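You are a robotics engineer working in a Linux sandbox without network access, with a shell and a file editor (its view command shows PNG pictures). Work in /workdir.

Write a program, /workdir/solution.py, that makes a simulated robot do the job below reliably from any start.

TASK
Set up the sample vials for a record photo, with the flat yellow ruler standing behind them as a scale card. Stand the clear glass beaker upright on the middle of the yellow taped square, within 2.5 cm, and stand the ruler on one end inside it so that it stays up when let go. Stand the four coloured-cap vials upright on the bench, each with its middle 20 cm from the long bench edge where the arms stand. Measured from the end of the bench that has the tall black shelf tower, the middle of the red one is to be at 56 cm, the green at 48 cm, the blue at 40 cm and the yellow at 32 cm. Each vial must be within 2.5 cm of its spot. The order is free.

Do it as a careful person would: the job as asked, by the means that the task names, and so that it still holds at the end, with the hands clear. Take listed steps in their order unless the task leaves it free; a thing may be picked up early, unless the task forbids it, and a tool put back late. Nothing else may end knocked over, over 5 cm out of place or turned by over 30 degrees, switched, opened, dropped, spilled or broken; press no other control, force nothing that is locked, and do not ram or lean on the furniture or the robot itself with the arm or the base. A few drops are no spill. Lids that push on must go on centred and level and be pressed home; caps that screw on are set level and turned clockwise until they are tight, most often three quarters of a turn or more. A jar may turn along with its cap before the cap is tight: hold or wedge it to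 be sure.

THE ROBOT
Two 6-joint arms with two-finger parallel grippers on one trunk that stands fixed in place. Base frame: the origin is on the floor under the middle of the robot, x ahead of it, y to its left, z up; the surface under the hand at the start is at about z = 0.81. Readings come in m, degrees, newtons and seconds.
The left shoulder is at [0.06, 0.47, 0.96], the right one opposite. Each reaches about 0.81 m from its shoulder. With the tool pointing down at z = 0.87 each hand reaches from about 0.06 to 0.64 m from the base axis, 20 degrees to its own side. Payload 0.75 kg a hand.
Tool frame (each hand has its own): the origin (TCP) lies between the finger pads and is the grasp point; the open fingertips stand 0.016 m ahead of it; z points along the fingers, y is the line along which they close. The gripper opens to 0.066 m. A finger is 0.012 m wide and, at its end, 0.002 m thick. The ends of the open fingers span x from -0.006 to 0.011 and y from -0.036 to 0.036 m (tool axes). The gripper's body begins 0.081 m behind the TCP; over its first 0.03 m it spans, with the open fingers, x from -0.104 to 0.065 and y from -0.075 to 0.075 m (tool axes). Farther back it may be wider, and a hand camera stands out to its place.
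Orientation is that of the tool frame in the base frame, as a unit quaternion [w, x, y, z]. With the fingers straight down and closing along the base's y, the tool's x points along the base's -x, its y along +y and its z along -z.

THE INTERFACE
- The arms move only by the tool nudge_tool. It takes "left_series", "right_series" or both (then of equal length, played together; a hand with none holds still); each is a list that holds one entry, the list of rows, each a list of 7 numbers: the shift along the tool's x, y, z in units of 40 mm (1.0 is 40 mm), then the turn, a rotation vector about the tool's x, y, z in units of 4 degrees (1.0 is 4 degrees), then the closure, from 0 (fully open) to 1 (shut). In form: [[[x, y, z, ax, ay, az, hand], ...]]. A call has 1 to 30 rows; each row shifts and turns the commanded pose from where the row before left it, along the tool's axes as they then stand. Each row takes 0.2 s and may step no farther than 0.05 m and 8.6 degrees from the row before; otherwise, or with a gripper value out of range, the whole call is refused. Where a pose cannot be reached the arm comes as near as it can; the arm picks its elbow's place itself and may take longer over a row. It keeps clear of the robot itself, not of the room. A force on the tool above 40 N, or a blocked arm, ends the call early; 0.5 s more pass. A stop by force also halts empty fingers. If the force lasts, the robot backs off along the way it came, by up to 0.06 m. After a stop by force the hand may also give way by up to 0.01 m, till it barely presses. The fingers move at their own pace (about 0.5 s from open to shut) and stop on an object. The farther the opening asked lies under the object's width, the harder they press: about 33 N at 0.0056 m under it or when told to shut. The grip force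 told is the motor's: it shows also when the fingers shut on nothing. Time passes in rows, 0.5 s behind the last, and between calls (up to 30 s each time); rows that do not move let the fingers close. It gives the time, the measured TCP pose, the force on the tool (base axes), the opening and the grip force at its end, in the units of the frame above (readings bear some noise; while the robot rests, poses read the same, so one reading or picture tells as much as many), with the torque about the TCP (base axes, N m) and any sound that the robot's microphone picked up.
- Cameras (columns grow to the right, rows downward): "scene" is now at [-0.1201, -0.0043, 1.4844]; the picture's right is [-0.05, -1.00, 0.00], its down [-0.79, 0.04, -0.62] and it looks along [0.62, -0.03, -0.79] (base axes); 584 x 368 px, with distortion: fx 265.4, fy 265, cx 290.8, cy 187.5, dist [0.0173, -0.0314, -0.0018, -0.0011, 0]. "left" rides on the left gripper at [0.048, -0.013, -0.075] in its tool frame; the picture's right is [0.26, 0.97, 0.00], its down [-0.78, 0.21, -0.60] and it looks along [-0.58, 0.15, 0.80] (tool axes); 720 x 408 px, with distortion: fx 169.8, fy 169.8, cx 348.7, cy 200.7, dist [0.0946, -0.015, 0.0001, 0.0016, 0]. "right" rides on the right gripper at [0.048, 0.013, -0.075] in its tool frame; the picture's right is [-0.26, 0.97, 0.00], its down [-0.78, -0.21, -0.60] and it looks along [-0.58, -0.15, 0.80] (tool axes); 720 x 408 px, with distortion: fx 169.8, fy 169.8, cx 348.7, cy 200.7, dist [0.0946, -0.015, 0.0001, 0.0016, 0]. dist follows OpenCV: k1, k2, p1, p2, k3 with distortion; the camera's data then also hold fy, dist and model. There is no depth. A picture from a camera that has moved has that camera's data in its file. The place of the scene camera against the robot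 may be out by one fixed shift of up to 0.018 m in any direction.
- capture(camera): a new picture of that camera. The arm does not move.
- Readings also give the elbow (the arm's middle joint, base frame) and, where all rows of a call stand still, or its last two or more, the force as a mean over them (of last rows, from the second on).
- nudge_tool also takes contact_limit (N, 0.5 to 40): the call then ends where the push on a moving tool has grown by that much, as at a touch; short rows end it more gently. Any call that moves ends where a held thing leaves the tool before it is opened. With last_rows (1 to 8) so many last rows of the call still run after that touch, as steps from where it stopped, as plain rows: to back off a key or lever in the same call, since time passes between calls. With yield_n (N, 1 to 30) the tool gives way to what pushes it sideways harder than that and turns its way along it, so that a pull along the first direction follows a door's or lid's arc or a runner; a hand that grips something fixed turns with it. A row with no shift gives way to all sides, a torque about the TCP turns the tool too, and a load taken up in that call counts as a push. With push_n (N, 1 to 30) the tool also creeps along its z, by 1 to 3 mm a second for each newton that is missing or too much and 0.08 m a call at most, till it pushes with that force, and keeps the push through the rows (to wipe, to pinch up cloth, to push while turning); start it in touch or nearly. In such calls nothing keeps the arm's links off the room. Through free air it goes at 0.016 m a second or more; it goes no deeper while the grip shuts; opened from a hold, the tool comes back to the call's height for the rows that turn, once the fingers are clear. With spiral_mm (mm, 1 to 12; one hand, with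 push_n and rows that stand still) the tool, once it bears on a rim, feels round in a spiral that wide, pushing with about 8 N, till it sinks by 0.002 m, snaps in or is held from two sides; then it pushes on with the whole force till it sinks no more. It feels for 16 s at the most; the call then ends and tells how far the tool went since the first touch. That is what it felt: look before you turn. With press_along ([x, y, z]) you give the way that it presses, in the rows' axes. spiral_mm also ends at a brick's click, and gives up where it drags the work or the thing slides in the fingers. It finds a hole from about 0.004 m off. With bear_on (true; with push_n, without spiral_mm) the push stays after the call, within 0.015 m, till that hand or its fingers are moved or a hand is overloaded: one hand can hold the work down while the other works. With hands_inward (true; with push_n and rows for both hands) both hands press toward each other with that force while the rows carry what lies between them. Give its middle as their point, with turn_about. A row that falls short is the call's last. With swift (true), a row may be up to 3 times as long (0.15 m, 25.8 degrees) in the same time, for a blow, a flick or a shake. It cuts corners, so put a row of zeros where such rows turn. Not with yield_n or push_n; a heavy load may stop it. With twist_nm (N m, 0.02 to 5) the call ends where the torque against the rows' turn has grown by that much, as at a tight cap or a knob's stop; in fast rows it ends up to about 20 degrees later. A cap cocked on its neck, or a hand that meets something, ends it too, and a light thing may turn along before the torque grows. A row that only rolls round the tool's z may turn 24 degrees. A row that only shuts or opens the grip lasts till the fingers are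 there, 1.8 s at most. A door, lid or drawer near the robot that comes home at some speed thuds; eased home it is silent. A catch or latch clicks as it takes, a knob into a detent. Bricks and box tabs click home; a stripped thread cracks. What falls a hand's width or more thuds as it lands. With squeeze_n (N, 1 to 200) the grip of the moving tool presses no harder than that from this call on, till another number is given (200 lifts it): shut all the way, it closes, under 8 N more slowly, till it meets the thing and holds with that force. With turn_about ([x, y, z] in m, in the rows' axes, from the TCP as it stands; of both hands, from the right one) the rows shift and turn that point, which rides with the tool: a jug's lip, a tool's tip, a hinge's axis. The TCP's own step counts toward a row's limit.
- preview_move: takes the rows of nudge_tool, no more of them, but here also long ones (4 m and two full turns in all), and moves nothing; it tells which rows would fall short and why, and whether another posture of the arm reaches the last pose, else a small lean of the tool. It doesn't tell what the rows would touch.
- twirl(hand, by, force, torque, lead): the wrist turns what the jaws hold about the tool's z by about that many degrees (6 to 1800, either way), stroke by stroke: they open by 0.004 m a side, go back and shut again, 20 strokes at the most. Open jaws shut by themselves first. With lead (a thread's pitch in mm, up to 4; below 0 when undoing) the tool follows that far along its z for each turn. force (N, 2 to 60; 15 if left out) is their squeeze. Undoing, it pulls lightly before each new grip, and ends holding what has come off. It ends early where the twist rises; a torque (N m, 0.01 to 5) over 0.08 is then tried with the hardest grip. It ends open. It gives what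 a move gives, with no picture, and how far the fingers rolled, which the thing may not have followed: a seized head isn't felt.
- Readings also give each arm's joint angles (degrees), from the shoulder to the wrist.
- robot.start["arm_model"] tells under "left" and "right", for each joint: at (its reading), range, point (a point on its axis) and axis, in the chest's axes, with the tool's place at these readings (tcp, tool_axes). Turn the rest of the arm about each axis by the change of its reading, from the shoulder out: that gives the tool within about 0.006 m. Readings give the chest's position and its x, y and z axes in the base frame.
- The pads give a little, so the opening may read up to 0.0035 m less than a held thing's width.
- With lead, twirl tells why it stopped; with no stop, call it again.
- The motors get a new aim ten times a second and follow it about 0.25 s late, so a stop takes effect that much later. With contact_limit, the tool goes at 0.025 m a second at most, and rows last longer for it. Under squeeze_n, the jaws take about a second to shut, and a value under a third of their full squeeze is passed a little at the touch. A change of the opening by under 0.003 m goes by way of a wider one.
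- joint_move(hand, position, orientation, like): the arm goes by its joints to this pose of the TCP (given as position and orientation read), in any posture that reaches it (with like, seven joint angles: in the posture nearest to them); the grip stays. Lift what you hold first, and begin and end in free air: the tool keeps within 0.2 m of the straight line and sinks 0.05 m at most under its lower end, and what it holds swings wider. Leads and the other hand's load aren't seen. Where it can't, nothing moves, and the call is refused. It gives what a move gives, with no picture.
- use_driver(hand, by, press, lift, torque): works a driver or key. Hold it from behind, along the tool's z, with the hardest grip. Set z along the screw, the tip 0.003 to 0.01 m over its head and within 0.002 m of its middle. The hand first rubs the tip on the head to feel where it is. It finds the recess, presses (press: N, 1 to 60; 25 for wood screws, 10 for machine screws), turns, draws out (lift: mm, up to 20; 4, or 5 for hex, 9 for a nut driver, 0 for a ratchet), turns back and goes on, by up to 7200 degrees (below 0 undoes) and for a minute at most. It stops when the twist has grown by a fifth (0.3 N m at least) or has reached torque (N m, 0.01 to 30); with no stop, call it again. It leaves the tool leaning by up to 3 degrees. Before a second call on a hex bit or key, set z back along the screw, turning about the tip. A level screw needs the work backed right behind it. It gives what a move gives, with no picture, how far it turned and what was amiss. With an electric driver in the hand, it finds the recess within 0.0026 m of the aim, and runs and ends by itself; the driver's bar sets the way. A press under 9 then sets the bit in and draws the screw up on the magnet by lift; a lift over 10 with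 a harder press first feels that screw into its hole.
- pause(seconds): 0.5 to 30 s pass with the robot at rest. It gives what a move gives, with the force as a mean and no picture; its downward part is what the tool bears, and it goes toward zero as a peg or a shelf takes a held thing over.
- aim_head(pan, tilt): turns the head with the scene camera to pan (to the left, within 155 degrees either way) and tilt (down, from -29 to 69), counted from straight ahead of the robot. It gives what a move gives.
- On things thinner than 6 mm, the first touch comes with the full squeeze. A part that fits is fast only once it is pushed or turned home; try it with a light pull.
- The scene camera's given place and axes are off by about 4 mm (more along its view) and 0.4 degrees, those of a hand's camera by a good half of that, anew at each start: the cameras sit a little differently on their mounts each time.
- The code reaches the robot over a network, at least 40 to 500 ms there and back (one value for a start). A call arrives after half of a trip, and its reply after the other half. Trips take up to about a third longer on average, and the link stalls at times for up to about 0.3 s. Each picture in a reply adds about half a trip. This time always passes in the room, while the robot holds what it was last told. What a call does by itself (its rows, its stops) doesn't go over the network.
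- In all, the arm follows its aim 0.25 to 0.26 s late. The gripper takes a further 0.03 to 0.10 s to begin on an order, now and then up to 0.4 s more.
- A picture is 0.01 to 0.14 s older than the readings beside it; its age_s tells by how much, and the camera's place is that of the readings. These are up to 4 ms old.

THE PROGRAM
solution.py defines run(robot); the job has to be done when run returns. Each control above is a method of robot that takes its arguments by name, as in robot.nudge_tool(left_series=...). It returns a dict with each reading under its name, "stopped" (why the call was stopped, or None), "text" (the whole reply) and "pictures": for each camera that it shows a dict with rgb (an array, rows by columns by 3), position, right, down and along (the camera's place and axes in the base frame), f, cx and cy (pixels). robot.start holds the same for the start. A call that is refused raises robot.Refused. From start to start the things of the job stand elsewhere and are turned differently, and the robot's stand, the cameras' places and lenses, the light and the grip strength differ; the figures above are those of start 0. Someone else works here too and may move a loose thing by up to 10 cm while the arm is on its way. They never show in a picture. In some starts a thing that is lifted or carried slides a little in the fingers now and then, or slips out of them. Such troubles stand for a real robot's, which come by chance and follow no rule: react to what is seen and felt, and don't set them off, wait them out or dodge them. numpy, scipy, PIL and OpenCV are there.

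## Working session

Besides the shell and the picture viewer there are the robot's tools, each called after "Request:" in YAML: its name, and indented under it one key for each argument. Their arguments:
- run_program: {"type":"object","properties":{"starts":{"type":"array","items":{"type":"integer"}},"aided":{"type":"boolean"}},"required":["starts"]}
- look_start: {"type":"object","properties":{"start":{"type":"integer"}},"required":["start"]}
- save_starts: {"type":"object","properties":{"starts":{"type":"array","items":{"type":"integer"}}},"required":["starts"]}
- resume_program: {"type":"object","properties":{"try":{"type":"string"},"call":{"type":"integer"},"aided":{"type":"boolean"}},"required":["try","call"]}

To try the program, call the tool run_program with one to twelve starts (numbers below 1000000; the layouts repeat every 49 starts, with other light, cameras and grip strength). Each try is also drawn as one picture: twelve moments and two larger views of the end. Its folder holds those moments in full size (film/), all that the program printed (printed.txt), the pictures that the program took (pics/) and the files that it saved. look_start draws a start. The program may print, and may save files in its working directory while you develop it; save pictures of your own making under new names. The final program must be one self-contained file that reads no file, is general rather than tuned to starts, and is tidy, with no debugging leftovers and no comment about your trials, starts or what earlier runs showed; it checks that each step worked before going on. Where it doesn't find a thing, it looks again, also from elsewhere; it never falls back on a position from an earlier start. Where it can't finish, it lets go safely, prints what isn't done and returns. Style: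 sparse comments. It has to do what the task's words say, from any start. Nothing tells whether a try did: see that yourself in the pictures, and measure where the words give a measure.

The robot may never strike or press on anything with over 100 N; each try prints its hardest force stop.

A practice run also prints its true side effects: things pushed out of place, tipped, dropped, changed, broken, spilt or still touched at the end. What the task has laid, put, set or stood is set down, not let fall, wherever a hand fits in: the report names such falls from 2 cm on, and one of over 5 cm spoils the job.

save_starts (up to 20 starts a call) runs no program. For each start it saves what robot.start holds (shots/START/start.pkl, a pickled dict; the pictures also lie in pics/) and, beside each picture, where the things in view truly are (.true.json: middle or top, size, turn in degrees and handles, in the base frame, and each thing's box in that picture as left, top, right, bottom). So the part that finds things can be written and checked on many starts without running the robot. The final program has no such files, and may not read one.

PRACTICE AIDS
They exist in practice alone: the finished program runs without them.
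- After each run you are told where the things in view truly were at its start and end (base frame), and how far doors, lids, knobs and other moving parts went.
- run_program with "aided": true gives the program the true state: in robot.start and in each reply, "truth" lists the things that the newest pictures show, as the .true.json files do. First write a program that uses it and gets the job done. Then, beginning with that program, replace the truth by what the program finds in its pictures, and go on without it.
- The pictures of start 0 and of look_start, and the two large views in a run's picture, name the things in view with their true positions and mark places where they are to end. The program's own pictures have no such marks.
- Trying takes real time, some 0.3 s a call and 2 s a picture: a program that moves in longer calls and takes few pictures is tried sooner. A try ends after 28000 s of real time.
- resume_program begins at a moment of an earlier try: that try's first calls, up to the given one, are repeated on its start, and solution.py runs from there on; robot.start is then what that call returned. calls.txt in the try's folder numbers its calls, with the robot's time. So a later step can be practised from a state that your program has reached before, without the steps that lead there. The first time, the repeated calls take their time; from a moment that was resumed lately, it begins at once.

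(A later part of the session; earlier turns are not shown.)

```bash
cd /workdir; cat src/a_base.py src/b_world.py
```

```text
"""Sets up four sample vials and a ruler standing in a beaker for a record photo.

One filter estimates the things on the bench together with the errors of the cameras and
the arms. Every grasp is aimed from fresh pictures, and every result is looked at again.
"""
import collections
import contextlib
import itertools

import cv2
import numpy as np
from scipy.spatial import cKDTree
from scipy.spatial.transform import Rotation

BENCH_Z = 0.81
ROW_FROM_EDGE = 0.20
ROW_FROM_END = {"red": 0.56, "green": 0.48, "blue": 0.40, "yellow": 0.32}

VIAL_H, VIAL_R, CAP_R, CAP_AT = 0.046, 0.0075, 0.0068, 0.0445
BEAKER_H, BEAKER_R = 0.095, 0.034
RULER_L, RULER_W, RULER_T, RULER_LEAN = 0.312, 0.034, 0.003, np.radians(29)
TAPE_AT, TAPE_W = 0.049, 0.008
HUES = {"red": (0, 20), "yellow": (54, 29), "green": (138, 35), "blue": (213, 25)}

HANDS = ("left", "right")
OPEN, TIP = 0.066, 0.016
# Finger sections in the tool frame: z, x from, x to, then y from, y to beyond the pad.
FINGER = np.array([[0.016, -0.0055, 0.005, 0.0, 0.002],
                   [-0.040, -0.017, 0.016, 0.005, 0.023],
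                   [-0.055, -0.022, 0.023, 0.006, 0.027],
                   [-0.081, -0.022, 0.018, 0.007, 0.028]])
UP = np.array([0.0, 0.0, 1.0])


class Trouble(Exception):
    """A step did not go as planned."""


def unit(v):
    return v / np.maximum(np.linalg.norm(v, axis=-1, keepdims=True), 1e-12)


def turn(vector):
    return cv2.Rodrigues(np.array(vector, float))[0]


def turn_of(matrix):
    return Rotation.from_matrix(matrix).as_rotvec()


def heading(yaw):
    return np.stack([np.cos(yaw), np.sin(yaw), np.zeros_like(yaw, float)], -1)


def on_bench(xy, height=0.0):
    xy = np.asarray(xy, float)[..., :2]
    return np.concatenate([xy, np.full(xy.shape[:-1] + (1,), BENCH_Z + height)], -1)


def wrap(angle, period=2 * np.pi):
    return (angle + period / 2) % period - period / 2


def tool_axes(yaw, tilt):
    """The tool leaning from straight down by tilt, toward yaw; its fingers close level."""
    return turn(UP * yaw) @ turn([0, np.pi - tilt, 0])


def ruler_axes(state):
    return turn(UP * state[3]) @ turn([0, state[4], 0]) @ turn([state[5], 0, 0])


def compose(frame, pose):
    return frame[0] + frame[1] @ pose[0], frame[1] @ pose[1]


def relative(frame, pose):
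    return frame[1].T @ (pose[0] - frame[0]), frame[1].T @ pose[1]


def shifted(pose, vector):
    return pose[0] + vector, pose[1]


def carried(pose, points):
    return points @ pose[1].T + pose[0]


def facing(pose):
    return np.arctan2(-pose[1][0, 1], pose[1][1, 1])


def blend(a, b, share):
    return a[0] + share * (b[0] - a[0]), turn(share * turn_of(b[1] @ a[1].T)) @ a[1]


def trace(waypoints, step):
    """Poses after the first waypoint, at most step apart; a turn counts as a 0.25 m lever's arc."""
    poses = []
    for a, b in zip(waypoints, waypoints[1:]):
        length = max(np.linalg.norm(b[0] - a[0]), 0.25 * np.linalg.norm(turn_of(b[1] @ a[1].T)))
        count = int(np.ceil(length / step))
        poses += [blend(a, b, (k + 1) / count) for k in range(count)]
    return poses or [waypoints[-1]]


class Arm:
    """Kinematics of one arm, in radians and the base frame."""

    JOINTS = [0, 1, 3, 4, 5, 6]

    def __init__(self, model, chest):
        pick = lambda key: np.array(model[key], float)[self.JOINTS]
        self.zero, self.range = np.radians(pick("at")), np.radians(pick("range"))
        self.axes, self.points = unit(pick("axis")), pick("point") + chest
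        self.tcp = np.array(model["tcp"]) + chest
        self.tool = Rotation.from_matrix(np.array(model["tool_axes"]).T).as_matrix()
        self.shoulder = self.points[1]
        self.wrist_back = np.linalg.norm(self.tcp - self.points[4])
        self.links = np.linalg.norm(np.diff(self.points[[1, 2, 4]], axis=0), axis=1)

    def chain(self, q):
        R, t, axes, points = np.eye(3), np.zeros(3), [], []
        for axis, point, angle in zip(self.axes, self.points, q - self.zero):
            axes.append(R @ axis)
            points.append(R @ point + t)
            R = R @ turn(axis * angle)
            t = points[-1] - R @ point
        return R @ self.tcp + t, R @ self.tool, np.array(axes), np.array(points)

    def pose(self, q):
        return self.chain(q)[:2]

    def jacobian(self, q):
        p, _, axes, points = self.chain(q)
        return np.vstack([np.cross(axes, p - points).T, axes.T])

    def solve(self, p, R, q):
        q = np.array(q, float)
        for _ in range(40):
            here, now, axes, points = self.chain(q)
            error = np.r_[p - here, 0.2 * turn_of(R @ now.T)]
            if np.linalg.norm(error) < 2e-5:
                break
            J = np.vstack([np.cross(axes, here - points).T, 0.2 * axes.T])
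            step = np.linalg.solve(J.T @ J + 2e-5 * np.eye(6), J.T @ error)
            q += step / max(1.0, np.abs(step).max() / 0.3)
        return q

    def azimuth(self, p):
        return np.arctan2(p[1] - self.shoulder[1], p[0] - self.shoulder[0])

    def wrist(self, p, R):
        return p - self.wrist_back * R[:, 2] - self.shoulder

    def bend(self, p, R):
        """Angle between the forearm and the tool; the wrist is singular where it is zero."""
        wrist = self.wrist(p, R)
        length, (upper, fore) = np.linalg.norm(wrist), self.links
        cosine = np.clip((fore ** 2 + length ** 2 - upper ** 2) / (2 * fore * length), -1, 1)
        forearm = turn(unit(np.cross(UP, wrist)) * np.arccos(cosine)) @ unit(wrist)
        return np.arccos(np.clip(forearm @ R[:, 2], -1, 1))


class Picture:
    """A white-balanced picture with its lens; position and axes are the best known pose."""

    def __init__(self, camera, data):
        self.camera = camera
        self.position = self.read_position = np.array(data["position"], float)
        axes = np.array([data["right"], data["down"], data["along"]], float).T
        self.axes = self.read_axes = Rotation.from_matrix(axes).as_matrix()
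        self.f = np.array([data["f"], data.get("fy", data["f"])], float)
        self.centre = np.array([data["cx"], data["cy"]], float)
        self.dist = np.array(data.get("dist", np.zeros(5)), float)
        rgb = np.asarray(data["rgb"], np.float32)
        self.size = np.array(rgb.shape[1::-1])
        self.hidden = np.zeros(rgb.shape[:2], np.float32)
        self.widest = np.linalg.norm(self.rays([[0, 0], self.size], np.eye(3))[:, :2], axis=1).max()

        glare = np.clip((rgb[..., :2].min(2) - 235) / 15, 0, 1)
        burnt = np.clip((rgb.min(2, keepdims=True) - 195) / 30, 0, 1)
        grey = rgb.mean(2)
        low, high = np.percentile(grey, [15, 60])
        cast = np.median(rgb[(grey >= low) & (grey <= high)], axis=0) + 1.0
        rgb = rgb * (cast.mean() / cast)
        self.grey = rgb.mean(2)
        self.light = np.log(self.grey + 12.0)
        self.warmth = (rgb @ [0.5, 0.5, -0.6]).astype(np.float32)
        rgb = cv2.GaussianBlur(rgb + burnt * (self.grey[..., None] - rgb), (0, 0), 0.6)
        hue = cv2.cvtColor(rgb, cv2.COLOR_RGB2HSV)[..., 0]
        chroma, value = rgb.max(2) - rgb.min(2), rgb.max(2)
        self.tint, self.vivid = {}, {}
        for name, (middle, half) in HUES.items():
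            fits = np.clip(3.0 - 3.0 * np.abs(wrap(hue - middle, 360.0)) / half + 0.75, 0, 1)
            self.tint[name] = (chroma * fits).astype(np.float32)
            self.vivid[name] = self.tint[name] / (value + 50.0)
        self.yellowish = np.maximum(np.clip(self.vivid["yellow"] / 0.15, 0, 1), glare)
        self.cache = {}

    def project(self, points, pose=None):
        position, axes = pose or (self.position, self.axes)
        local = (points - position) @ axes
        depth = np.maximum(local[..., 2], 1e-6)
        x, y = local[..., 0] / depth, local[..., 1] / depth
        r2 = x * x + y * y
        beyond = r2 > 1.2 * self.widest ** 2
        r2 = np.where(beyond, 0.0, r2)
        k1, k2, p1, p2, k3 = self.dist
        gain = 1 + r2 * (k1 + r2 * (k2 + r2 * k3))
        bent = np.stack([x * gain + 2 * p1 * x * y + p2 * (r2 + 2 * x * x),
                         y * gain + 2 * p2 * x * y + p1 * (r2 + 2 * y * y)], -1)
        return np.where(beyond[..., None], -1e4, bent * self.f + self.centre)

    def rays(self, pixels, axes=None):
        flat = ((np.array(pixels, float) - self.centre) / self.f).reshape(-1, 1, 2)
        flat = cv2.undistortPointsIter(flat, np.eye(3), self.dist, None, None, (3, 50, 1e-8))
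        return np.c_[flat[:, 0], np.ones(len(flat))] @ (self.axes if axes is None else axes).T

    def at_height(self, pixel, height):
        ray = self.rays([pixel])[0]
        return self.position + ray * (BENCH_Z + height - self.position[2]) / min(ray[2], -1e-3)

    def sample(self, image, pixels, outside=0.0):
        flat = np.asarray(pixels, np.float32).reshape(-1, 2)
        grid = np.resize(flat, (len(flat) // 1024 + 1, 1024, 2))
        values = cv2.remap(image, grid, None, cv2.INTER_LINEAR, borderValue=(outside,) * 4)
        return values.reshape((-1,) + image.shape[2:])[:len(flat)].reshape(
            np.shape(pixels)[:-1] + image.shape[2:])

    def shows(self, pixels, margin=3):
        inside = ((pixels > margin) & (pixels < self.size - 1 - margin)).all(-1)
        return inside & (self.sample(self.hidden, pixels) < 0.5)

    def hide(self, points):
        pixels = self.project(points)
        pixels = pixels[pixels[:, 0] > -5e3]
        if len(pixels) > 2:
            hull = cv2.convexHull(pixels.round().astype(np.int32))
            cv2.fillConvexPoly(self.hidden, hull, 1.0)
            cv2.polylines(self.hidden, [hull], True, 1.0, 7)

    def normals(self, points, along, outward=None):
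        """Unit normals in the picture of lines through the points."""
        pixels = self.project(points)
        tangent = unit(self.project(points + 1e-4 * along) - pixels)
        normal = np.stack([-tangent[..., 1], tangent[..., 0]], -1)
        if outward is not None:
            out = self.project(points + 1e-4 * outward) - pixels
            normal *= np.sign((normal * out).sum(-1, keepdims=True))
        return normal

    def pixel_size(self, points):
        """Pixels per metre at the points, across the line of sight."""
        sight = unit(points - self.position)
        first = unit(np.cross(sight, self.axes[:, 1]))
        steps = [self.project(points + 1e-3 * way) - self.project(points)
                 for way in (first, np.cross(sight, first))]
        return np.sqrt(np.abs(np.linalg.det(np.stack(steps, -1)))) / 1e-3

    def blobs(self, colour):
        """Rows of column, row, diameter and vividness of the round patches of a cap colour."""
        if colour not in self.cache:
            tint, vivid = self.tint[colour], self.vivid[colour]
            crest = cv2.dilate(tint, np.ones((7, 7), np.uint8))
            mask = (vivid > 0.085) & (tint > 0.45 * crest)
            count, labels, stats, _ = cv2.connectedComponentsWithStats(mask.astype(np.uint8))
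            found = []
            for label in range(1, count):
                left, top, width, height, area = stats[label]
                if area < 3 or max(width, height) > 70:
                    continue
                box = np.s_[top:top + height, left:left + width]
                rows, columns = np.nonzero(labels[box] == label)
                weight = tint[box][rows, columns]
                vividness = np.percentile(vivid[box][rows, columns], 80)
                middle = np.array([columns @ weight, rows @ weight]) / weight.sum()
                if area > 30:
                    shape = cv2.moments(cv2.convexHull(np.c_[columns, rows].astype(np.int32)))
                    if shape["m00"] > 15:
                        middle = np.array([shape["m10"], shape["m01"]]) / shape["m00"]
                        area = shape["m00"] + width + height
                if vividness > 0.12 and max(width, height) < 2.2 * np.sqrt(area) + 1:
                    found.append([*(middle + [left, top]), np.sqrt(area * 4 / np.pi), vividness])
            self.cache[colour] = np.array(found).reshape(-1, 4)
        return self.cache[colour]

    def gaps(self, name):
        """Each pixel's distance from the nearest one that may belong to the named thing."""
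        mask = np.zeros(self.hidden.shape, np.uint8)
        if name in HUES:
            columns, rows = self.blobs(name)[:, :2].round().astype(int).T
            mask[rows, columns] = 1
        else:
            crest = cv2.dilate(self.warmth, np.ones((5, 5)))
            mask[(self.yellowish > 0.7) & (self.warmth > 0.6 * crest)] = 1
            if name == "ruler":
                mask -= cv2.erode(mask, np.ones((3, 3), np.uint8))
        return np.minimum(cv2.distanceTransform(1 - mask, cv2.DIST_L2, 3), 1e3)

    def grain(self):
        """Per pixel, the fine edges' direction as a doubled angle, and how faint they are."""
        if "grain" not in self.cache:
            light = cv2.GaussianBlur(self.light, (0, 0), 0.6)
            gx, gy = (cv2.Scharr(light, cv2.CV_32F, k, 1 - k) for k in (1, 0))
            tensor = cv2.GaussianBlur(np.dstack([gx * gx - gy * gy, 2 * gx * gy, gx * gx + gy * gy]),
                                      (0, 0), 0.9)
            floor = 6.0 * np.median(tensor[..., 2][self.hidden < 0.5][::7])
            contrast = cv2.morphologyEx(cv2.GaussianBlur(self.light, (0, 0), 1.2), cv2.MORPH_GRADIENT, np.ones((5, 5)))
            self.cache["grain"] = np.dstack([tensor[..., :2] / (tensor[..., 2:] + floor) * (1 - self.hidden[..., None]),
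                                             np.clip((0.8 - contrast) / 0.3, 0, 1)])
        return self.cache["grain"]

    def edginess(self, points, along, faint):
        """How well edges run along lines through the points, and which points the picture shows."""
        pixels, normal = self.project(points), self.normals(points, along)
        grain = self.sample(self.grain(), pixels)
        fit = (grain[..., 0] * (normal[..., 0] ** 2 - normal[..., 1] ** 2)
               + grain[..., 1] * 2 * normal[..., 0] * normal[..., 1])
        return fit * (grain[..., 2] if faint else 1), self.shows(pixels)


class Belief:
    """A Gaussian over named blocks of numbers."""

    def __init__(self):
        self.mean, self.cov, self.index = np.zeros(0), np.zeros((0, 0)), {}

    def __getitem__(self, name):
        return self.mean[self.index[name]]

    def reset(self, name, mean, spread):
        if name not in self.index:
            self.index[name] = len(self.mean) + np.arange(len(mean))
            self.mean, self.cov = np.pad(self.mean, (0, len(mean))), np.pad(self.cov, (0, len(mean)))
        index = self.index[name]
        self.mean[index] = mean
        self.cov[index], self.cov[:, index] = 0.0, 0.0
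        self.cov[np.ix_(index, index)] = spread if np.ndim(spread) == 2 else np.diag(np.square(spread))

    def fade(self, name, keep, sigma):
        index = self.index[name]
        self.mean[index] *= keep
        self.cov[index] *= keep
        self.cov[:, index] *= keep
< truncated lines 346-700 >
... outward) - pixels) * normal).sum(1, keepdims=True)
            half = np.clip(half, 0.5, 12)
            response = (aside(-0.6 * half) + aside(0.6 * half) - aside(-half - 1.5) - aside(half + 1.5)) / 2
        else:
            response = aside(-0.75) - aside(0.75)
        peak = (response / (1 + 0.5 * (steps / gate) ** 2))[:, 2:-2].argmax(1) + 2
        rows = np.arange(len(peak))[:, None]
        window = peak[:, None] + np.arange(-2, 3)
        top = response[rows[:, 0], peak]
        weight = np.maximum(response[rows, window] - 0.5 * top[:, None], 0) + 1e-9
        offset = (weight * steps[window]).sum(1) / weight.sum(1)
        found = picture.shows(pixels + offset[:, None] * normal)
        if name == "bench":
            return normal, offset, found & (top > 25)
        inside = pixels + (offset[:, None] - 1.5 * (name == "ruler")) * normal
        return normal, offset, found & (top > 12) & (picture.sample(picture.yellowish, inside) > 0.5)

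    def find_cap(self, picture, colour, pixel, scale, gate):
        """The cap's middle near a pixel. From the side it looks smaller, and a gleam may split it."""
        fallen = self.lying.get(colour) is not None
        blobs = picture.blobs(colour)
        size = blobs[:, 2] / (2 * CAP_R * scale + 0.8)
        blobs = blobs[(size > (0.3 if fallen else 0.58)) & (size < 1.73)]
        gaps = np.linalg.norm(blobs[:, :2] - pixel, axis=1)
        if gaps.min(initial=np.inf) > gate + (0.005 if fallen else 0.003) * scale:
            return None
        parts = np.linalg.norm(blobs[:, :2] - blobs[gaps.argmin(), :2], axis=1) <= fallen * 1.5 * CAP_R * scale
        return np.average(blobs[parts, :2], 0, blobs[parts, 2])

    def track(self, picture, names=None):
        """Fits the belief to a picture. Gives, for each thing in view, the share that was seen."""
        belief = self.belief
        names = [name for name in ("square", "ruler", "bench", *HUES)
                 if name in self.placed and (names is None or name in names)]
        if not names:
            return {}
        mean = self.rough_fit(picture, names)
        for gate in (6, 4, 3, 3):
            pixels, J, owner, index, state = self.linearise(picture, names, mean)
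            rows, misses, seen = [np.zeros((0, len(index)))], [np.zeros(0)], {}
            for name in names:
                mine = owner == name
                shown = self.in_view(picture, name, state, pixels[mine])
                if not shown.any():
                    continue
                if name in HUES:
                    scale = picture.pixel_size(state[name])
                    cap = self.find_cap(picture, name, pixels[mine][0], scale, gate)
                    seen[name] = float(cap is not None)
                    if cap is None:
                        continue
                    slope, miss = J[mine][0], cap - pixels[mine][0]
                    sigma, outlier = 0.4 + 0.0005 * scale, np.linalg.norm(miss)
                else:
                    normal, offset, found = self.find_edges(picture, name, pixels[mine], state, gate)
                    found &= shown
                    seen[name] = (found & (np.abs(offset) < 1.5)).sum() / max(shown.sum(), 6)
                    if gate == 3 and seen[name] < 0.2:
                        continue
                    slope, miss = np.einsum("pa,pak->pk", normal, J[mine])[found], offset[found]
                    sigma, outlier = 0.8, miss
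                weight = np.ones(len(miss)) / sigma / np.sqrt(1 + (outlier / (0.5 * gate * sigma)) ** 2)
                rows.append(slope * weight[:, None])
                misses.append(miss * weight)
            rows = np.vstack(rows)
            innovation = np.concatenate(misses) + rows @ (mean - belief.mean)[index]
            mean = belief.mean + belief.gain(index, rows) @ innovation
        belief.absorb(index, rows, innovation)
        self.repose(picture)
        return seen

    def track_beaker(self, picture, reach):
        """Fits the belief to the beaker's outline in a close picture, if it is there."""
        believed = on_bench(self.belief["beaker"])
        score, foot = best_near(lambda feet: beaker_score(picture, feet) - 400 * (feet[:, 2] - BENCH_Z) ** 2,
                                believed, [reach] * 3, reach / 9)
        if score < 0.23:
            self.false_beakers.append(believed)
            return False
        marks = foot + BEAKER_MARKS
        found = picture.project(marks)
        pixels, J, _, index, _ = self.linearise(picture, ["beaker"], self.belief.mean)
        usable = picture.shows(found, -40) & (pixels[:, 0] > -5e3)
        sigma = (1.0 + 0.002 * picture.pixel_size(marks))[usable, None]
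        self.belief.absorb(index, (J[usable] / sigma[..., None]).reshape(-1, len(index)),
                           ((found - pixels)[usable] / sigma).ravel())
        self.repose(picture)
        return True

    def track_fallen(self, picture, colour):
        """Lays a fallen vial's axis along the middle of its label."""
        yaws = self.lying[colour] + np.radians(np.arange(-44, 45, 2))
        label = self.belief[colour] - np.arange(12, 31, 3)[:, None, None] * 0.001 * heading(yaws)
        pixels = picture.project(label)
        if picture.shows(pixels).mean() > 0.9:
            light = picture.sample(picture.grey, pixels).mean(0)
            self.lying[colour] = np.average(yaws, weights=np.maximum(light - (light.max() + light.min()) / 2, 1e-6))

    def beaker_stayed(self, scene):
        """Whether the beaker's outline shows about as well as it did in the last overview."""
        now, before = (best_near(lambda feet: beaker_score(picture, feet), on_bench(self.belief["beaker"]),
                                 [0.004, 0.004, 0], 0.002)[0] for picture in (scene, self.overview))
        if now < 0.35 * before:
            self.placed.discard("beaker")
        return "beaker" in self.placed

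    def put(self, name, mean, spread):
        self.belief.reset(name, mean, spread)
        self.placed.add(name)

    def stand(self, name, xy):
        self.lying[name] = None
        if name == "beaker":
            self.put(name, xy[:2], [0.004, 0.004])
        else:
            self.put(name, on_bench(xy, CAP_AT), [0.005, 0.005, 0.001])

    def loosen(self, name, spread=(0.002, 0.002)):
        """Widens a block's uncertainty, as for a thing that may have been nudged."""
        index = self.belief.index[name][:len(spread)]
        self.belief.cov[index, index] += np.square(spread)

    def loosen_grip(self):
        """Allows for the held ruler having slid along its length or swung between the pads."""
        along = np.r_[ruler_axes(self.belief["ruler"])[:, 0], 0, 0, 0]
        index = self.belief.index["ruler"]
        self.belief.cov[np.ix_(index, index)] += np.outer(along, along) * 0.012 ** 2
        self.loosen("ruler", [0.002, 0.0, 0.002, 0.02, 0.05, 0.03])

    def put_ruler(self, pose, spread, hand=None):
        """Notes the ruler's pose: in the base frame, or in the frame of the hand that holds it."""
        self.ruler_hand = hand
        self.put("ruler", np.r_[pose[0], Rotation.from_matrix(pose[1]).as_euler("ZYX")], spread)

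    def find_square(self, picture):
        place, fit = match_yellow(picture, square_pattern, 0.10, np.radians(np.arange(-42, 45, 6)))
        if fit > 0.3:
            self.put("square", place, [0.02, 0.02, 0.06])

    def find_lying_ruler(self, picture):
        place, fit = match_yellow(picture, ruler_pattern, 0.18, np.radians(np.arange(0, 180, 3)))
        if fit > 0.5:
            self.put_ruler((on_bench(place, RULER_T / 2), turn(UP * place[2])),
                           [0.008, 0.008, 0.0002, 0.03, 0.001, 0.001])
        else:
            self.placed.discard("ruler")

    def find_ruler(self, pictures):
        """Finds the ruler lying on the bench or, if that fits better, standing near the square."""
        self.find_lying_ruler(pictures[0])
        to_beat = 0.65
        if "ruler" in self.placed:
            middle, axes = self.ruler_pose()
            to_beat = max(to_beat, ruler_score(pictures, middle[None], axes.T[:1])[0])
        if "square" in self.placed:
            spots = np.array(list(itertools.product(np.arange(-10, 11) * 0.012, repeat=2)))
            for yaw in np.radians(np.arange(0, 360, 6)):
                middles, axes = standing_ruler(self.belief["square"][:2] + spots, yaw, RULER_LEAN)
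                scores = ruler_score(pictures, middles, axes.T[:1])
                if scores.max() > to_beat:
                    to_beat = scores.max()
                    self.put_ruler((middles[scores.argmax()], axes), [0.008, 0.008, 0.002, 0.1, 0.02, 0.1])
        for picture in pictures:
            self.track(picture, ["ruler"])

    def ruler_stands(self):
        """Whether it is up so steeply that only the beaker round its foot can be holding it."""
        if "ruler" not in self.placed:
            return False
        middle, axes = self.ruler_pose()
        return axes[2, 0] > 0.75 and middle[2] - RULER_L / 2 * axes[2, 0] < BENCH_Z + 0.025

    def find_border(self, picture, out, spans):
        """Strength and distance from the square of the first straight rise to the wide, pale floor."""
        distances = np.arange(0.09, 0.9, 0.002)
        points = on_bench(self.belief["square"]) + distances[:, None, None] * out + np.outer(spans, np.cross(UP, out))
        pixels = [picture.project(points + k * out) for k in (-0.004, 0.004, 0.05)]
        inner, outer, beyond = (picture.sample(picture.light, where) for where in pixels)
        beyond = np.where(picture.shows(pixels[2]), beyond, outer)
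        rise = np.clip(np.minimum(outer, beyond) - inner, 0, 1) * picture.shows(pixels[0]) * picture.shows(pixels[1])
        if "ruler" in self.placed:
            middle, axes = self.ruler_pose()
            rise *= (np.abs((points - middle) @ axes)[..., :2] > [RULER_L / 2 + 0.015, RULER_W / 2 + 0.015]).any(-1)
        score = np.convolve(np.sort(rise, axis=1)[:, 3:-3].mean(1), np.ones(3) / 3, "same")
        first = np.argmax(score > 0.25)
        peak = first + score[first:first + 6].argmax()
        return score[peak], distances[peak]

    def find_bench(self, scene, overhead):
        """Finds the corner of the near edge and the tower's end, which is on the robot's right."""
        square, along = self.belief["square"], np.linspace(-0.15, 0.15, 16)
        end_fit, to_end, yaw = max((*self.find_border(scene, heading(yaw - np.pi / 2), along - 0.1), yaw)
                                   for yaw in square[2] + np.radians(np.arange(-4, 4.1, 0.5)))
        edges = [self.find_border(picture, -heading(yaw), along + middle)
                 for picture in overhead for middle in (-0.3, -0.15, 0.0, 0.15, 0.3)]
        edges = [distance for fit, distance in edges if fit > 0.25]
        agreeing = max(([d for d in edges if abs(d - one) < 0.015] for one in edges), key=len, default=[])
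        if end_fit > 0.25 and len(agreeing) > max(1, len(edges) / 2):
            corner = on_bench(square) + to_end * heading(yaw - np.pi / 2) - np.mean(agreeing) * heading(yaw)
            self.put("bench", [*corner[:2], yaw], [0.012, 0.008, 0.015])

    def is_bare(self, spot):
        """Whether the last overview shows nothing but dark bench round the spot."""
        picture = self.overview
        disc = on_bench(spot) + np.vstack([r * heading(np.arange(24) * np.pi / 12) for r in (0.015, 0.03, 0.045)])
        bench = np.median(picture.sample(picture.light, bench_view(picture, 0.0, 0.02, (0.3, 0.6), (-0.3, 0.3))[2]))
        return np.mean(picture.sample(picture.light, picture.project(disc)) > bench + 0.8) < 0.03

    def within_reach(self, point):
        return 0.15 < point[0] < 0.85 and min(
            np.linalg.norm((point - arm.shoulder)[:2]) for arm in self.arms.values()) < 0.80

    def best_vial(self, pictures, colour):
        """The likeliest vial of a colour: its score, its cap's place and, if it lies, its yaw."""
        options = [(-np.inf, None, None)]
        for picture in pictures:
            for blob in picture.blobs(colour):
                cap = picture.at_height(blob[:2], CAP_AT)
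                if not (self.within_reach(cap) and picture.shows(blob[:2])):
                    continue
                unmoved = colour in self.placed and np.linalg.norm(cap - self.belief[colour]) < 0.010
                options.append((vial_score(pictures, colour, cap, UP) + 0.3 * unmoved, cap, None))
                cap = picture.at_height(blob[:2], VIAL_R)
                if 0.5 < blob[2] / (2 * CAP_R * picture.pixel_size(cap) + 0.8) < 1.8:
                    options += [(vial_score(pictures, colour, cap, heading(yaw)) - 0.2, cap, yaw)
                                for yaw in np.radians(np.arange(0, 360, 15))]
        return max(options, key=lambda option: option[0])

    def find_vial(self, pictures, colour):
        score, cap, yaw = self.best_vial(pictures, colour)
        if score < 0.55:
            self.placed.discard(colour)
            return
        if colour not in self.placed or np.linalg.norm(cap - self.belief[colour]) > 0.007:
            self.put(colour, cap, [0.008, 0.008, 0.001])
        self.lying[colour] = yaw
        if yaw is not None:
            self.track_fallen(pictures[0], colour)

    def find_beaker(self, pictures):
        """Goes by the ruler if that leans on its rim; else picks the likeliest outline.

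        The last known place is favoured, and places that were found empty are not.
        """
        if self.ruler_stands():
            middle, axes = self.ruler_pose()
            at_rim = middle + axes[:, 0] * (BENCH_Z + BEAKER_H - middle[2]) / axes[2, 0]
            self.stand("beaker", at_rim - 0.026 * unit(axes[:, 0] * [1, 1, 0]))
            return
        weights = np.array([3.0 if picture.camera == "scene" else 1.0 for picture in pictures])
        score = lambda feet, faint=True: weights @ [beaker_score(p, feet, faint) for p in pictures] / weights.sum()
        grid = on_bench(np.stack(np.meshgrid(np.arange(0.24, 0.85, 0.005), np.arange(-0.65, 0.65, 0.005)), -1))
        coarse = np.array([score(row) for row in grid], np.float32)
        peaks = coarse == cv2.dilate(coarse, np.ones((9, 9), np.uint8))
        spots = [spot for spot in grid[peaks][np.argsort(-coarse[peaks])] if self.within_reach(spot)][:8]
        last = [on_bench(self.belief["beaker"])] if "beaker" in self.placed else []
        near = lambda foot, others: sum(np.linalg.norm(foot - other) < 0.025 for other in others)
        found = [best_near(score, spot, [0.006, 0.006, 0], 0.002) for spot in spots + last]
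        merit, foot = max(((fit + 0.05 * near(foot, last) - 0.06 * near(foot, self.false_beakers), foot)
                           for fit, foot in found), key=lambda f: f[0])
        if merit > 0.06:
            self.stand("beaker", best_near(lambda feet: score(feet, False), foot, [0.006, 0.006, 0], 0.002)[1])
        else:
            self.placed.discard("beaker")
```

```bash
cd /workdir; sed -n 340,357p src/a_base.py; sed -n 1,345p src/b_world.py
```

```text
    def fade(self, name, keep, sigma):
        index = self.index[name]
        self.mean[index] *= keep
        self.cov[index] *= keep
        self.cov[:, index] *= keep
        self.cov[index, index] += (1 - keep ** 2) * np.square(sigma)

    def gain(self, index, J):
        """Kalman gain for rows J over the numbers at index, scaled to unit noise."""
        inner = np.eye(len(index)) + J.T @ J @ self.cov[np.ix_(index, index)]
        return self.cov[:, index] @ np.linalg.solve(inner, J.T)

    def absorb(self, index, J, innovation):
        gain = self.gain(index, J)
        self.mean += gain @ innovation
        self.cov -= gain @ J @ self.cov[index]
        self.cov = (self.cov + self.cov.T) / 2


BEAKER_MARKS = np.vstack([BEAKER_R * heading(np.arange(4) * np.pi / 2) + BEAKER_H * UP, 0.5 * BEAKER_H * UP, 0 * UP])


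def rectangle(half_x, half_y, count_x, count_y):
    """Points on a rectangle's sides, with the directions along and out of them."""
    points, outward = [], []
    for side in (-1, 1):
        for s in (np.arange(count_x) + 0.5) / count_x * 2 - 1:
            points.append([0.9 * s * half_x, side * half_y, 0])
            outward.append([0, side, 0])
        for s in (np.arange(count_y) + 0.5) / count_y * 2 - 1:
            points.append([side * half_x, 0.9 * s * half_y, 0])
            outward.append([side, 0, 0])
    return np.array(points), np.array(outward, float)


def finger_points(opening, side, steps=4):
    depths = np.concatenate([np.linspace(a, b, steps, endpoint=False)
                             for a, b in zip(FINGER[:-1, 0], FINGER[1:, 0])] + [FINGER[-1:, 0]])
    x0, x1, y0, y1 = (np.interp(-depths, -FINGER[:, 0], FINGER[:, k]) for k in range(1, 5))
    return np.stack([np.c_[x, side * (opening / 2 + y), depths]
                     for x in (x0, (x0 + x1) / 2, x1) for y in (y0, y1)], 1)


def bench_view(picture, height, step, x_range=(0.10, 0.90), y_range=(-0.80, 0.80)):
    xs, ys = np.arange(*x_range, step), np.arange(*y_range, step)
    return xs, ys, picture.project(on_bench(np.stack(np.meshgrid(xs, ys, indexing="ij"), -1), height))


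def match_yellow(picture, pattern, reach, yaws):
    """Best place and yaw of a flat yellow pattern on the bench, and how well it fits (0 to 1)."""
    step = 0.003
    xs, ys, pixels = bench_view(picture, 0.001, step)
    yellow = np.clip(picture.sample(picture.vivid["yellow"], pixels) / 0.10 - 1, 0, 1)
    span = np.arange(-int(reach / step), int(reach / step) + 1) * step
    dx, dy = np.meshgrid(span, span, indexing="ij")
    best = (-np.inf, None)
    for yaw in yaws:
        inside, around = pattern(np.abs(dx * np.cos(yaw) + dy * np.sin(yaw)),
                                 np.abs(dy * np.cos(yaw) - dx * np.sin(yaw)))
        kernel = (inside / inside.sum() - around / around.sum()).astype(np.float32)
        score = cv2.filter2D(yellow, -1, kernel, borderType=cv2.BORDER_CONSTANT)
        i, j = np.unravel_index(score.argmax(), score.shape)
        best = max(best, (score[i, j], (xs[i], ys[j], yaw)), key=lambda b: b[0])
    return np.array(best[1]), best[0]


def square_pattern(a, b):
    ring = np.abs(np.maximum(a, b) - TAPE_AT)
    return ring < 0.005, (ring > 0.010) & (ring < 0.020)


def ruler_pattern(a, b):
    out = np.maximum(a - RULER_L / 2, b - RULER_W / 2)
    return out < 0, (out > 0.003) & (out < 0.018)


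def paleness(picture, cap, axis):
    """How much a vial's label would stand out from the bench beside it."""
    body = cap - np.outer([0.016, 0.023, 0.030], axis)
    side = 0.014 * unit(np.cross(axis, cap - picture.position))
    middle, *beside = (picture.sample(picture.light, picture.project(body + k * side)).mean() for k in (0, -1, 1))
    return np.clip(middle - np.mean(beside), -0.3, 0.7) + np.clip(middle - max(beside), -0.3, 0.3)


def vial_score(pictures, colour, cap, axis):
    """Evidence for a coloured cap with a dark neck and a pale body leading from it against the axis."""
    total = 0.0
    for picture in pictures:
        pixel = picture.project(cap)
        if not picture.shows(pixel):
            continue
        scale = picture.pixel_size(cap)
        blobs = picture.blobs(colour)
        size = blobs[:, 2] / (2 * CAP_R * scale + 0.8)
        off = np.linalg.norm(blobs[:, :2] - pixel, axis=1) / (1.5 + 0.003 * scale)
        match = np.exp(-0.5 * off ** 2 - 0.5 * (np.log(size) / 0.35) ** 2).max(initial=0.0)
        neck, label = picture.sample(picture.light, picture.project(cap - np.outer([0.006, 0.023], axis)))
        neckless = (1 - axis[2]) * np.clip(0.4 - (label - neck), 0, 0.4)
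        merged = axis[2] * (picture.sample(picture.vivid[colour], pixel) > 0.12)
        total += match * (0.6 + paleness(picture, cap, axis) - neckless) - 0.2 * (1 - match) * (1 - merged)
    return total


def beaker_score(picture, feet, faint=False):
    """Evidence for an upright beaker's rim, base and walls, even all round, at each of the feet.

    With faint, only edges as weak as those of far-off glass count.
    """
    feet = feet[:, None]
    level = (picture.position - feet) * [1, 1, 0]
    toward, aside = unit(level), np.cross(UP, unit(level))
    angles = (np.arange(32)[:, None] + 0.5) * np.pi / 16
    ring = np.cos(angles) * toward + np.sin(angles) * aside
    cosine = BEAKER_R / np.maximum(np.linalg.norm(level, axis=-1, keepdims=True), 1.01 * BEAKER_R)
    walls = [np.linspace(0.010, BEAKER_H - 0.010, 8)[:, None] * UP
             + (BEAKER_R - 0.0005) * (cosine * toward + side * np.sqrt(1 - cosine ** 2) * aside) for side in (-1, 1)]
    points = feet + np.concatenate([(BEAKER_R + 0.0005) * ring + (BEAKER_H - 0.0015) * UP,
                                    (BEAKER_R - 0.002) * ring + 0.002 * UP, *walls], 1)
    along = np.concatenate([np.cross(UP, ring)] * 2 + [np.broadcast_to(UP, ring[:, :16].shape)], 1)
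    edges, shown = picture.edginess(points, along, faint)
    arcs, shown = (values.reshape(-1, 20, 4).mean(2) for values in (edges, shown))
    weights = np.repeat([0.35 / 8, 0.25 / 8, 0.4 / 4], [8, 8, 4]) * (np.ones_like(shown) if faint else 0.15 + 0.85 * shown)
    weights /= weights.sum(1, keepdims=True)
    mean = (arcs * weights).sum(1)
    return mean - 0.4 * np.sqrt(((arcs - mean[:, None]) ** 2 * weights).sum(1))


def best_near(score, centre, reach, step):
    """The highest score on a grid round the centre, refined once, and where it is."""
    for _ in range(2):
        spans = [np.arange(-round(r / step), round(r / step) + 1) * step for r in reach]
        grid = centre + np.array(list(itertools.product(*spans)))
        scores = np.concatenate([score(part) for part in np.array_split(grid, len(grid) // 300 + 1)])
        centre, reach, step = grid[scores.argmax()], np.minimum(reach, step), step / 3
    return scores.max(), centre


def ruler_score(pictures, middles, ways):
    """The share of yellow along the middle lines of rulers, over all the pictures."""
    points = middles[:, None] + np.linspace(-0.07, 0.145, 12)[:, None] * ways[:, None]
    shares = []
    for picture in pictures:
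        pixels = picture.project(points)
        yellow = 0.8 * cv2.dilate(picture.yellowish, np.ones((4, 4))) + 0.2 * picture.yellowish
        shares.append(np.where(picture.shows(pixels), picture.sample(yellow, pixels), 0.5).mean(1))
    return np.mean(shares, axis=0)


def lying_vial(xy, yaw, from_foot):
    """The frame of a fallen vial whose cap points to yaw: x down, z along it."""
    axis = heading(yaw)
    return on_bench(xy, VIAL_R) - from_foot * axis, np.column_stack([-UP, np.cross(UP, axis), axis])


def standing_ruler(beaker, yaw, lean, height=0.0):
    """The ruler's pose when it leans toward yaw with its foot over the beaker's floor."""
    axes = turn(UP * yaw) @ turn([0, lean - np.pi / 2, 0])
    foot = on_bench(beaker, 0.003 + height) - min(0.047 * np.tan(lean), 0.024) * heading(yaw)
    return foot + RULER_L / 2 * axes[:, 0], axes


class World:
    """What is known of the bench, the things on it and the robot's own errors.

    Blocks: "scene" (turn, shift), per hand its joint offsets and a posture-dependent "sway"
    (turn, shift), "square" and "bench" (x, y, yaw), "ruler" (place, yaw, pitch, roll),
    "beaker" (x, y) and per vial the place of its cap.
    """

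    SCENE = np.r_[np.radians([0.4] * 3), [0.008] * 3]
    SWAY = np.r_[np.radians([0.4] * 3), [0.0015] * 3]
    RULER_LET_GO = [0.01] * 3 + [0.1] * 3

    def __init__(self, start):
        self.belief = Belief()
        self.belief.reset("scene", np.zeros(6), self.SCENE)
        self.arms, self.mounts, self.posture = {}, {}, {}
        self.placed, self.lying, self.ruler_hand = set(), {}, None
        self.false_beakers, self.overview = [], None
        for hand in HANDS:
            arm = self.arms[hand] = Arm(start["arm_model"][hand], np.array(start["chest position"]))
            picture = Picture(hand, start["pictures"][hand])
            self.mounts[hand] = (arm.tool.T @ (picture.position - start[hand + "_position"]),
                                 arm.tool.T @ picture.axes)
            self.posture[hand] = arm.zero
            shift = arm.jacobian(arm.zero)[:3] / 0.010
            self.belief.reset(hand, np.zeros(6), np.linalg.inv(
                shift.T @ shift + np.eye(6) / np.radians(4.0) ** 2))
            self.belief.reset(hand + " sway", np.zeros(6), self.SWAY)

    def hand_pose(self, hand, q, state=None):
        state = state or self.belief
        p, R = self.arms[hand].pose(q + state[hand])
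        sway = state[hand + " sway"]
        return p + sway[3:], turn(sway[:3]) @ R

    def joints_for(self, hand, p, R, near):
        offsets, sway = self.belief[hand], self.belief[hand + " sway"]
        return self.arms[hand].solve(p - sway[3:], turn(-sway[:3]) @ R, near + offsets) - offsets

    def camera_pose(self, picture, state=None):
        state = state or self.belief
        if picture.camera == "scene":
            error = state["scene"]
            return picture.read_position + error[3:], picture.read_axes @ turn(error[:3])
        p, R = self.hand_pose(picture.camera, picture.joints, state)
        place, axes = self.mounts[picture.camera]
        return p + R @ place, R @ axes

    def note_posture(self, hand, q, keep=1.0):
        moved = np.linalg.norm(q - self.posture[hand])
        self.belief.fade(hand + " sway", keep * np.exp(-moved / 0.8), self.SWAY)
        self.posture[hand] = q

    def ruler_pose(self, state=None):
        state = state or self.belief
        pose = state["ruler"][:3], ruler_axes(state["ruler"])
        if self.ruler_hand:
            return compose(self.hand_pose(self.ruler_hand, self.posture[self.ruler_hand], state), pose)
        return pose

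    def frame(self, name):
        """A thing's pose: the ruler's middle with x along it, else the foot with z along the axis."""
        if name == "ruler":
            return self.ruler_pose()
        if self.lying.get(name) is None:
            return on_bench(self.belief[name]), np.eye(3)
        return lying_vial(self.belief[name], self.lying[name], CAP_AT - 0.003)

    def admit(self, camera, data, opening=OPEN):
        picture = Picture(camera, data)
        if camera != "scene":
            place, axes = self.mounts[camera]
            R = picture.read_axes @ axes.T
            picture.joints = self.arms[camera].solve(picture.read_position - R @ place, R, self.posture[camera])
            picture.opening = opening
            self.note_posture(camera, picture.joints, 0.98)
        self.repose(picture)
        if camera != "scene":
            p, R = self.hand_pose(camera, picture.joints)
            for side in (-1, 1):
                sections = finger_points(opening, side) @ R.T + p
                picture.hide(sections[:5].reshape(-1, 3))
                picture.hide(sections[4:].reshape(-1, 3))
        return picture

    def repose(self, picture):
        picture.position, picture.axes = self.camera_pose(picture)

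    def outline(self, name, state, eye):
        """Points on the edges of a flat thing, with the directions along and out of them."""
        values = state[name]
        if name == "square":
            points, outward = rectangle(TAPE_AT, TAPE_AT, 6, 6)
            R, origin = turn(UP * values[2]), on_bench(values)
        elif name == "ruler":
            points, outward = rectangle(RULER_L / 2, RULER_W / 2, 14, 4)
            origin, R = self.ruler_pose(state)
            sight = R.T @ (eye - origin) - points
            points[:, 2] = -RULER_T / 2 * np.sign(sight[:, 2]) * np.clip(
                20 * (unit(sight) * outward).sum(1), -1, 1)
        else:
            points = np.array([[x, 0, 0] for x in np.arange(1, 13) * 0.03]
                              + [[0, y, 0] for y in np.arange(1, 25) * 0.04])
            outward = np.repeat([[0, -1.0, 0], [-1.0, 0, 0]], [12, 24], axis=0)
            R, origin = turn(UP * values[2]), on_bench(values)
        return points @ R.T + origin, np.cross(UP, outward) @ R.T, outward @ R.T

    def linearise(self, picture, names, mean):
        """Pixels of the named things' points, and their slopes against the blocks involved."""
        camera = picture.camera
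        mounts = {camera, self.ruler_hand or camera}
        blocks = sorted(mounts) + [hand + " sway" for hand in HANDS if hand in mounts] + names
        state = {name: mean[self.belief.index[name]] for name in blocks}
        pose = self.camera_pose(picture, state)

        def points_of(name):
            if name in HUES:
                return state[name][None]
            if name == "beaker":
                return on_bench(state[name]) + BEAKER_MARKS
            return self.outline(name, state, pose[0])[0]

        points = {name: points_of(name) for name in names}
        stack = lambda parts: np.vstack(list(parts.values()))
        pixels = picture.project(stack(points), pose)
        slopes = []
        for block in blocks:
            for k in range(len(state[block])):
                state[block][k] += 1e-6
                changed = {name: points_of(name) for name in names
                           if name == block or (name == "ruler" and self.ruler_hand)}
                eye = pose if block in names else self.camera_pose(picture, state)
                moved = picture.project(stack({**points, **changed}), eye)
                slopes.append((moved - pixels) / 1e-6)
                state[block][k] -= 1e-6
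        owner = np.repeat(names, [len(points[name]) for name in names])
        index = np.concatenate([self.belief.index[block] for block in blocks])
        picture.position, picture.axes = pose
        return pixels, np.clip(np.stack(slopes, -1), -1e5, 1e5), owner, index, state

    def in_view(self, picture, name, state, pixels):
        shown = picture.shows(pixels)
        if name == "bench":
            points, _, outward = self.outline(name, state, picture.position)
            shown &= ((picture.position - points) * outward).sum(1) < 0.04
        return shown

    def rough_fit(self, picture, names):
        """A first guess of the belief's mean that lays the things on patches of their colour."""
        belief = self.belief
        pixels, J, owner, index, state = self.linearise(picture, names, belief.mean)
        usable = ((pixels > -60) & (pixels < picture.size + 60)).all(1)
        if "bench" in names:
            usable[owner == "bench"] = self.in_view(picture, "bench", state, pixels[owner == "bench"])
            outward = picture.normals(*self.outline("bench", state, picture.position))[usable[owner == "bench"]]
        if not usable.any():
            return belief.mean
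        pixels, J, owner = pixels[usable], J[usable], owner[usable]
        worth = np.where(np.isin(owner, list(HUES)), 1.0, 0.1)

        # The search runs over standard deviations, along the directions that move the picture most.
        values, vectors = np.linalg.eigh(belief.cov[np.ix_(index, index)])
        values, vectors = values[values > 1e-12], vectors[:, values > 1e-12]
        slopes = J @ (vectors * np.sqrt(values))
        weighted = (slopes * np.sqrt(worth * (0.05 + picture.shows(pixels)))[:, None, None]).reshape(-1, len(values))
        _, strength, ways = np.linalg.svd(weighted, full_matrices=False)
        slopes = slopes @ ways.T
        gaps = {name: picture.gaps(name) for name in set(owner) - {"bench"}}
        random, best = np.random.default_rng(0), np.zeros((1, len(ways)))
        for width, count in ((9, 4000), (5, 2000), (3, 1500), (2, 1000), (1.5, 600)):
            if width == 9:
                spread = np.minimum(strength / strength[:3].min(), 1) * random.choice([0.7, 1.5, 3.0], (count, 1))
            else:
                spread = np.minimum(width / strength, 0.15 * strength) * random.uniform(0.2, 1, (count, 1))
            draws = best[random.integers(len(best), size=count)]
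            draws = np.vstack([best, draws + np.minimum(spread, 3 if width == 9 else 1) * random.standard_normal(draws.shape)])
            moved = pixels + np.einsum("pak,dk->dpa", slopes, draws, optimize=True)
            near = np.zeros(moved.shape[:2])
            for name in set(owner):
                part = moved[:, owner == name]
                if name == "bench":
                    inner, outer = (picture.sample(picture.light, part + k * outward) for k in (-width, width))
                    near[:, owner == name] = np.clip(outer - inner, 0, 0.7)
                else:
                    near[:, owner == name] = 1 / (1 + (picture.sample(gaps[name], part, 1e3) / width) ** 2)
            score = np.where(picture.shows(moved), near, 0.25) @ worth - 0.015 * (draws ** 2).sum(1)
            best = draws[np.argsort(-score)[:int(2 * width ** 1.5)]]
        return belief.mean + belief.cov[:, index] @ (vectors / np.sqrt(values)) @ ways.T @ best[0]

    def find_edges(self, picture, name, pixels, state, gate):
        """Normals of a thing's outline, how far out the picture has it, and where it does."""
        points, along, outward = self.outline(name, state, picture.position)
        normal = picture.normals(points, along, outward)
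        steps = np.arange(-gate - 2, gate + 3.0)
        line = pixels[:, None] + steps[:, None] * normal[:, None]
        image = -picture.grey if name == "bench" else picture.warmth
        aside = lambda k: picture.sample(image, line + (k * normal)[:, None])
        if name == "square":
            half = ((picture.project(points + TAPE_W / 2 * outward) - pixels) * normal).sum(1, keepdims=True)
            half = np.clip(half, 0.5, 12)
            response = (aside(-0.6 * half) + aside(0.6 * half) - aside(-half - 1.5) - aside(half + 1.5)) / 2
```

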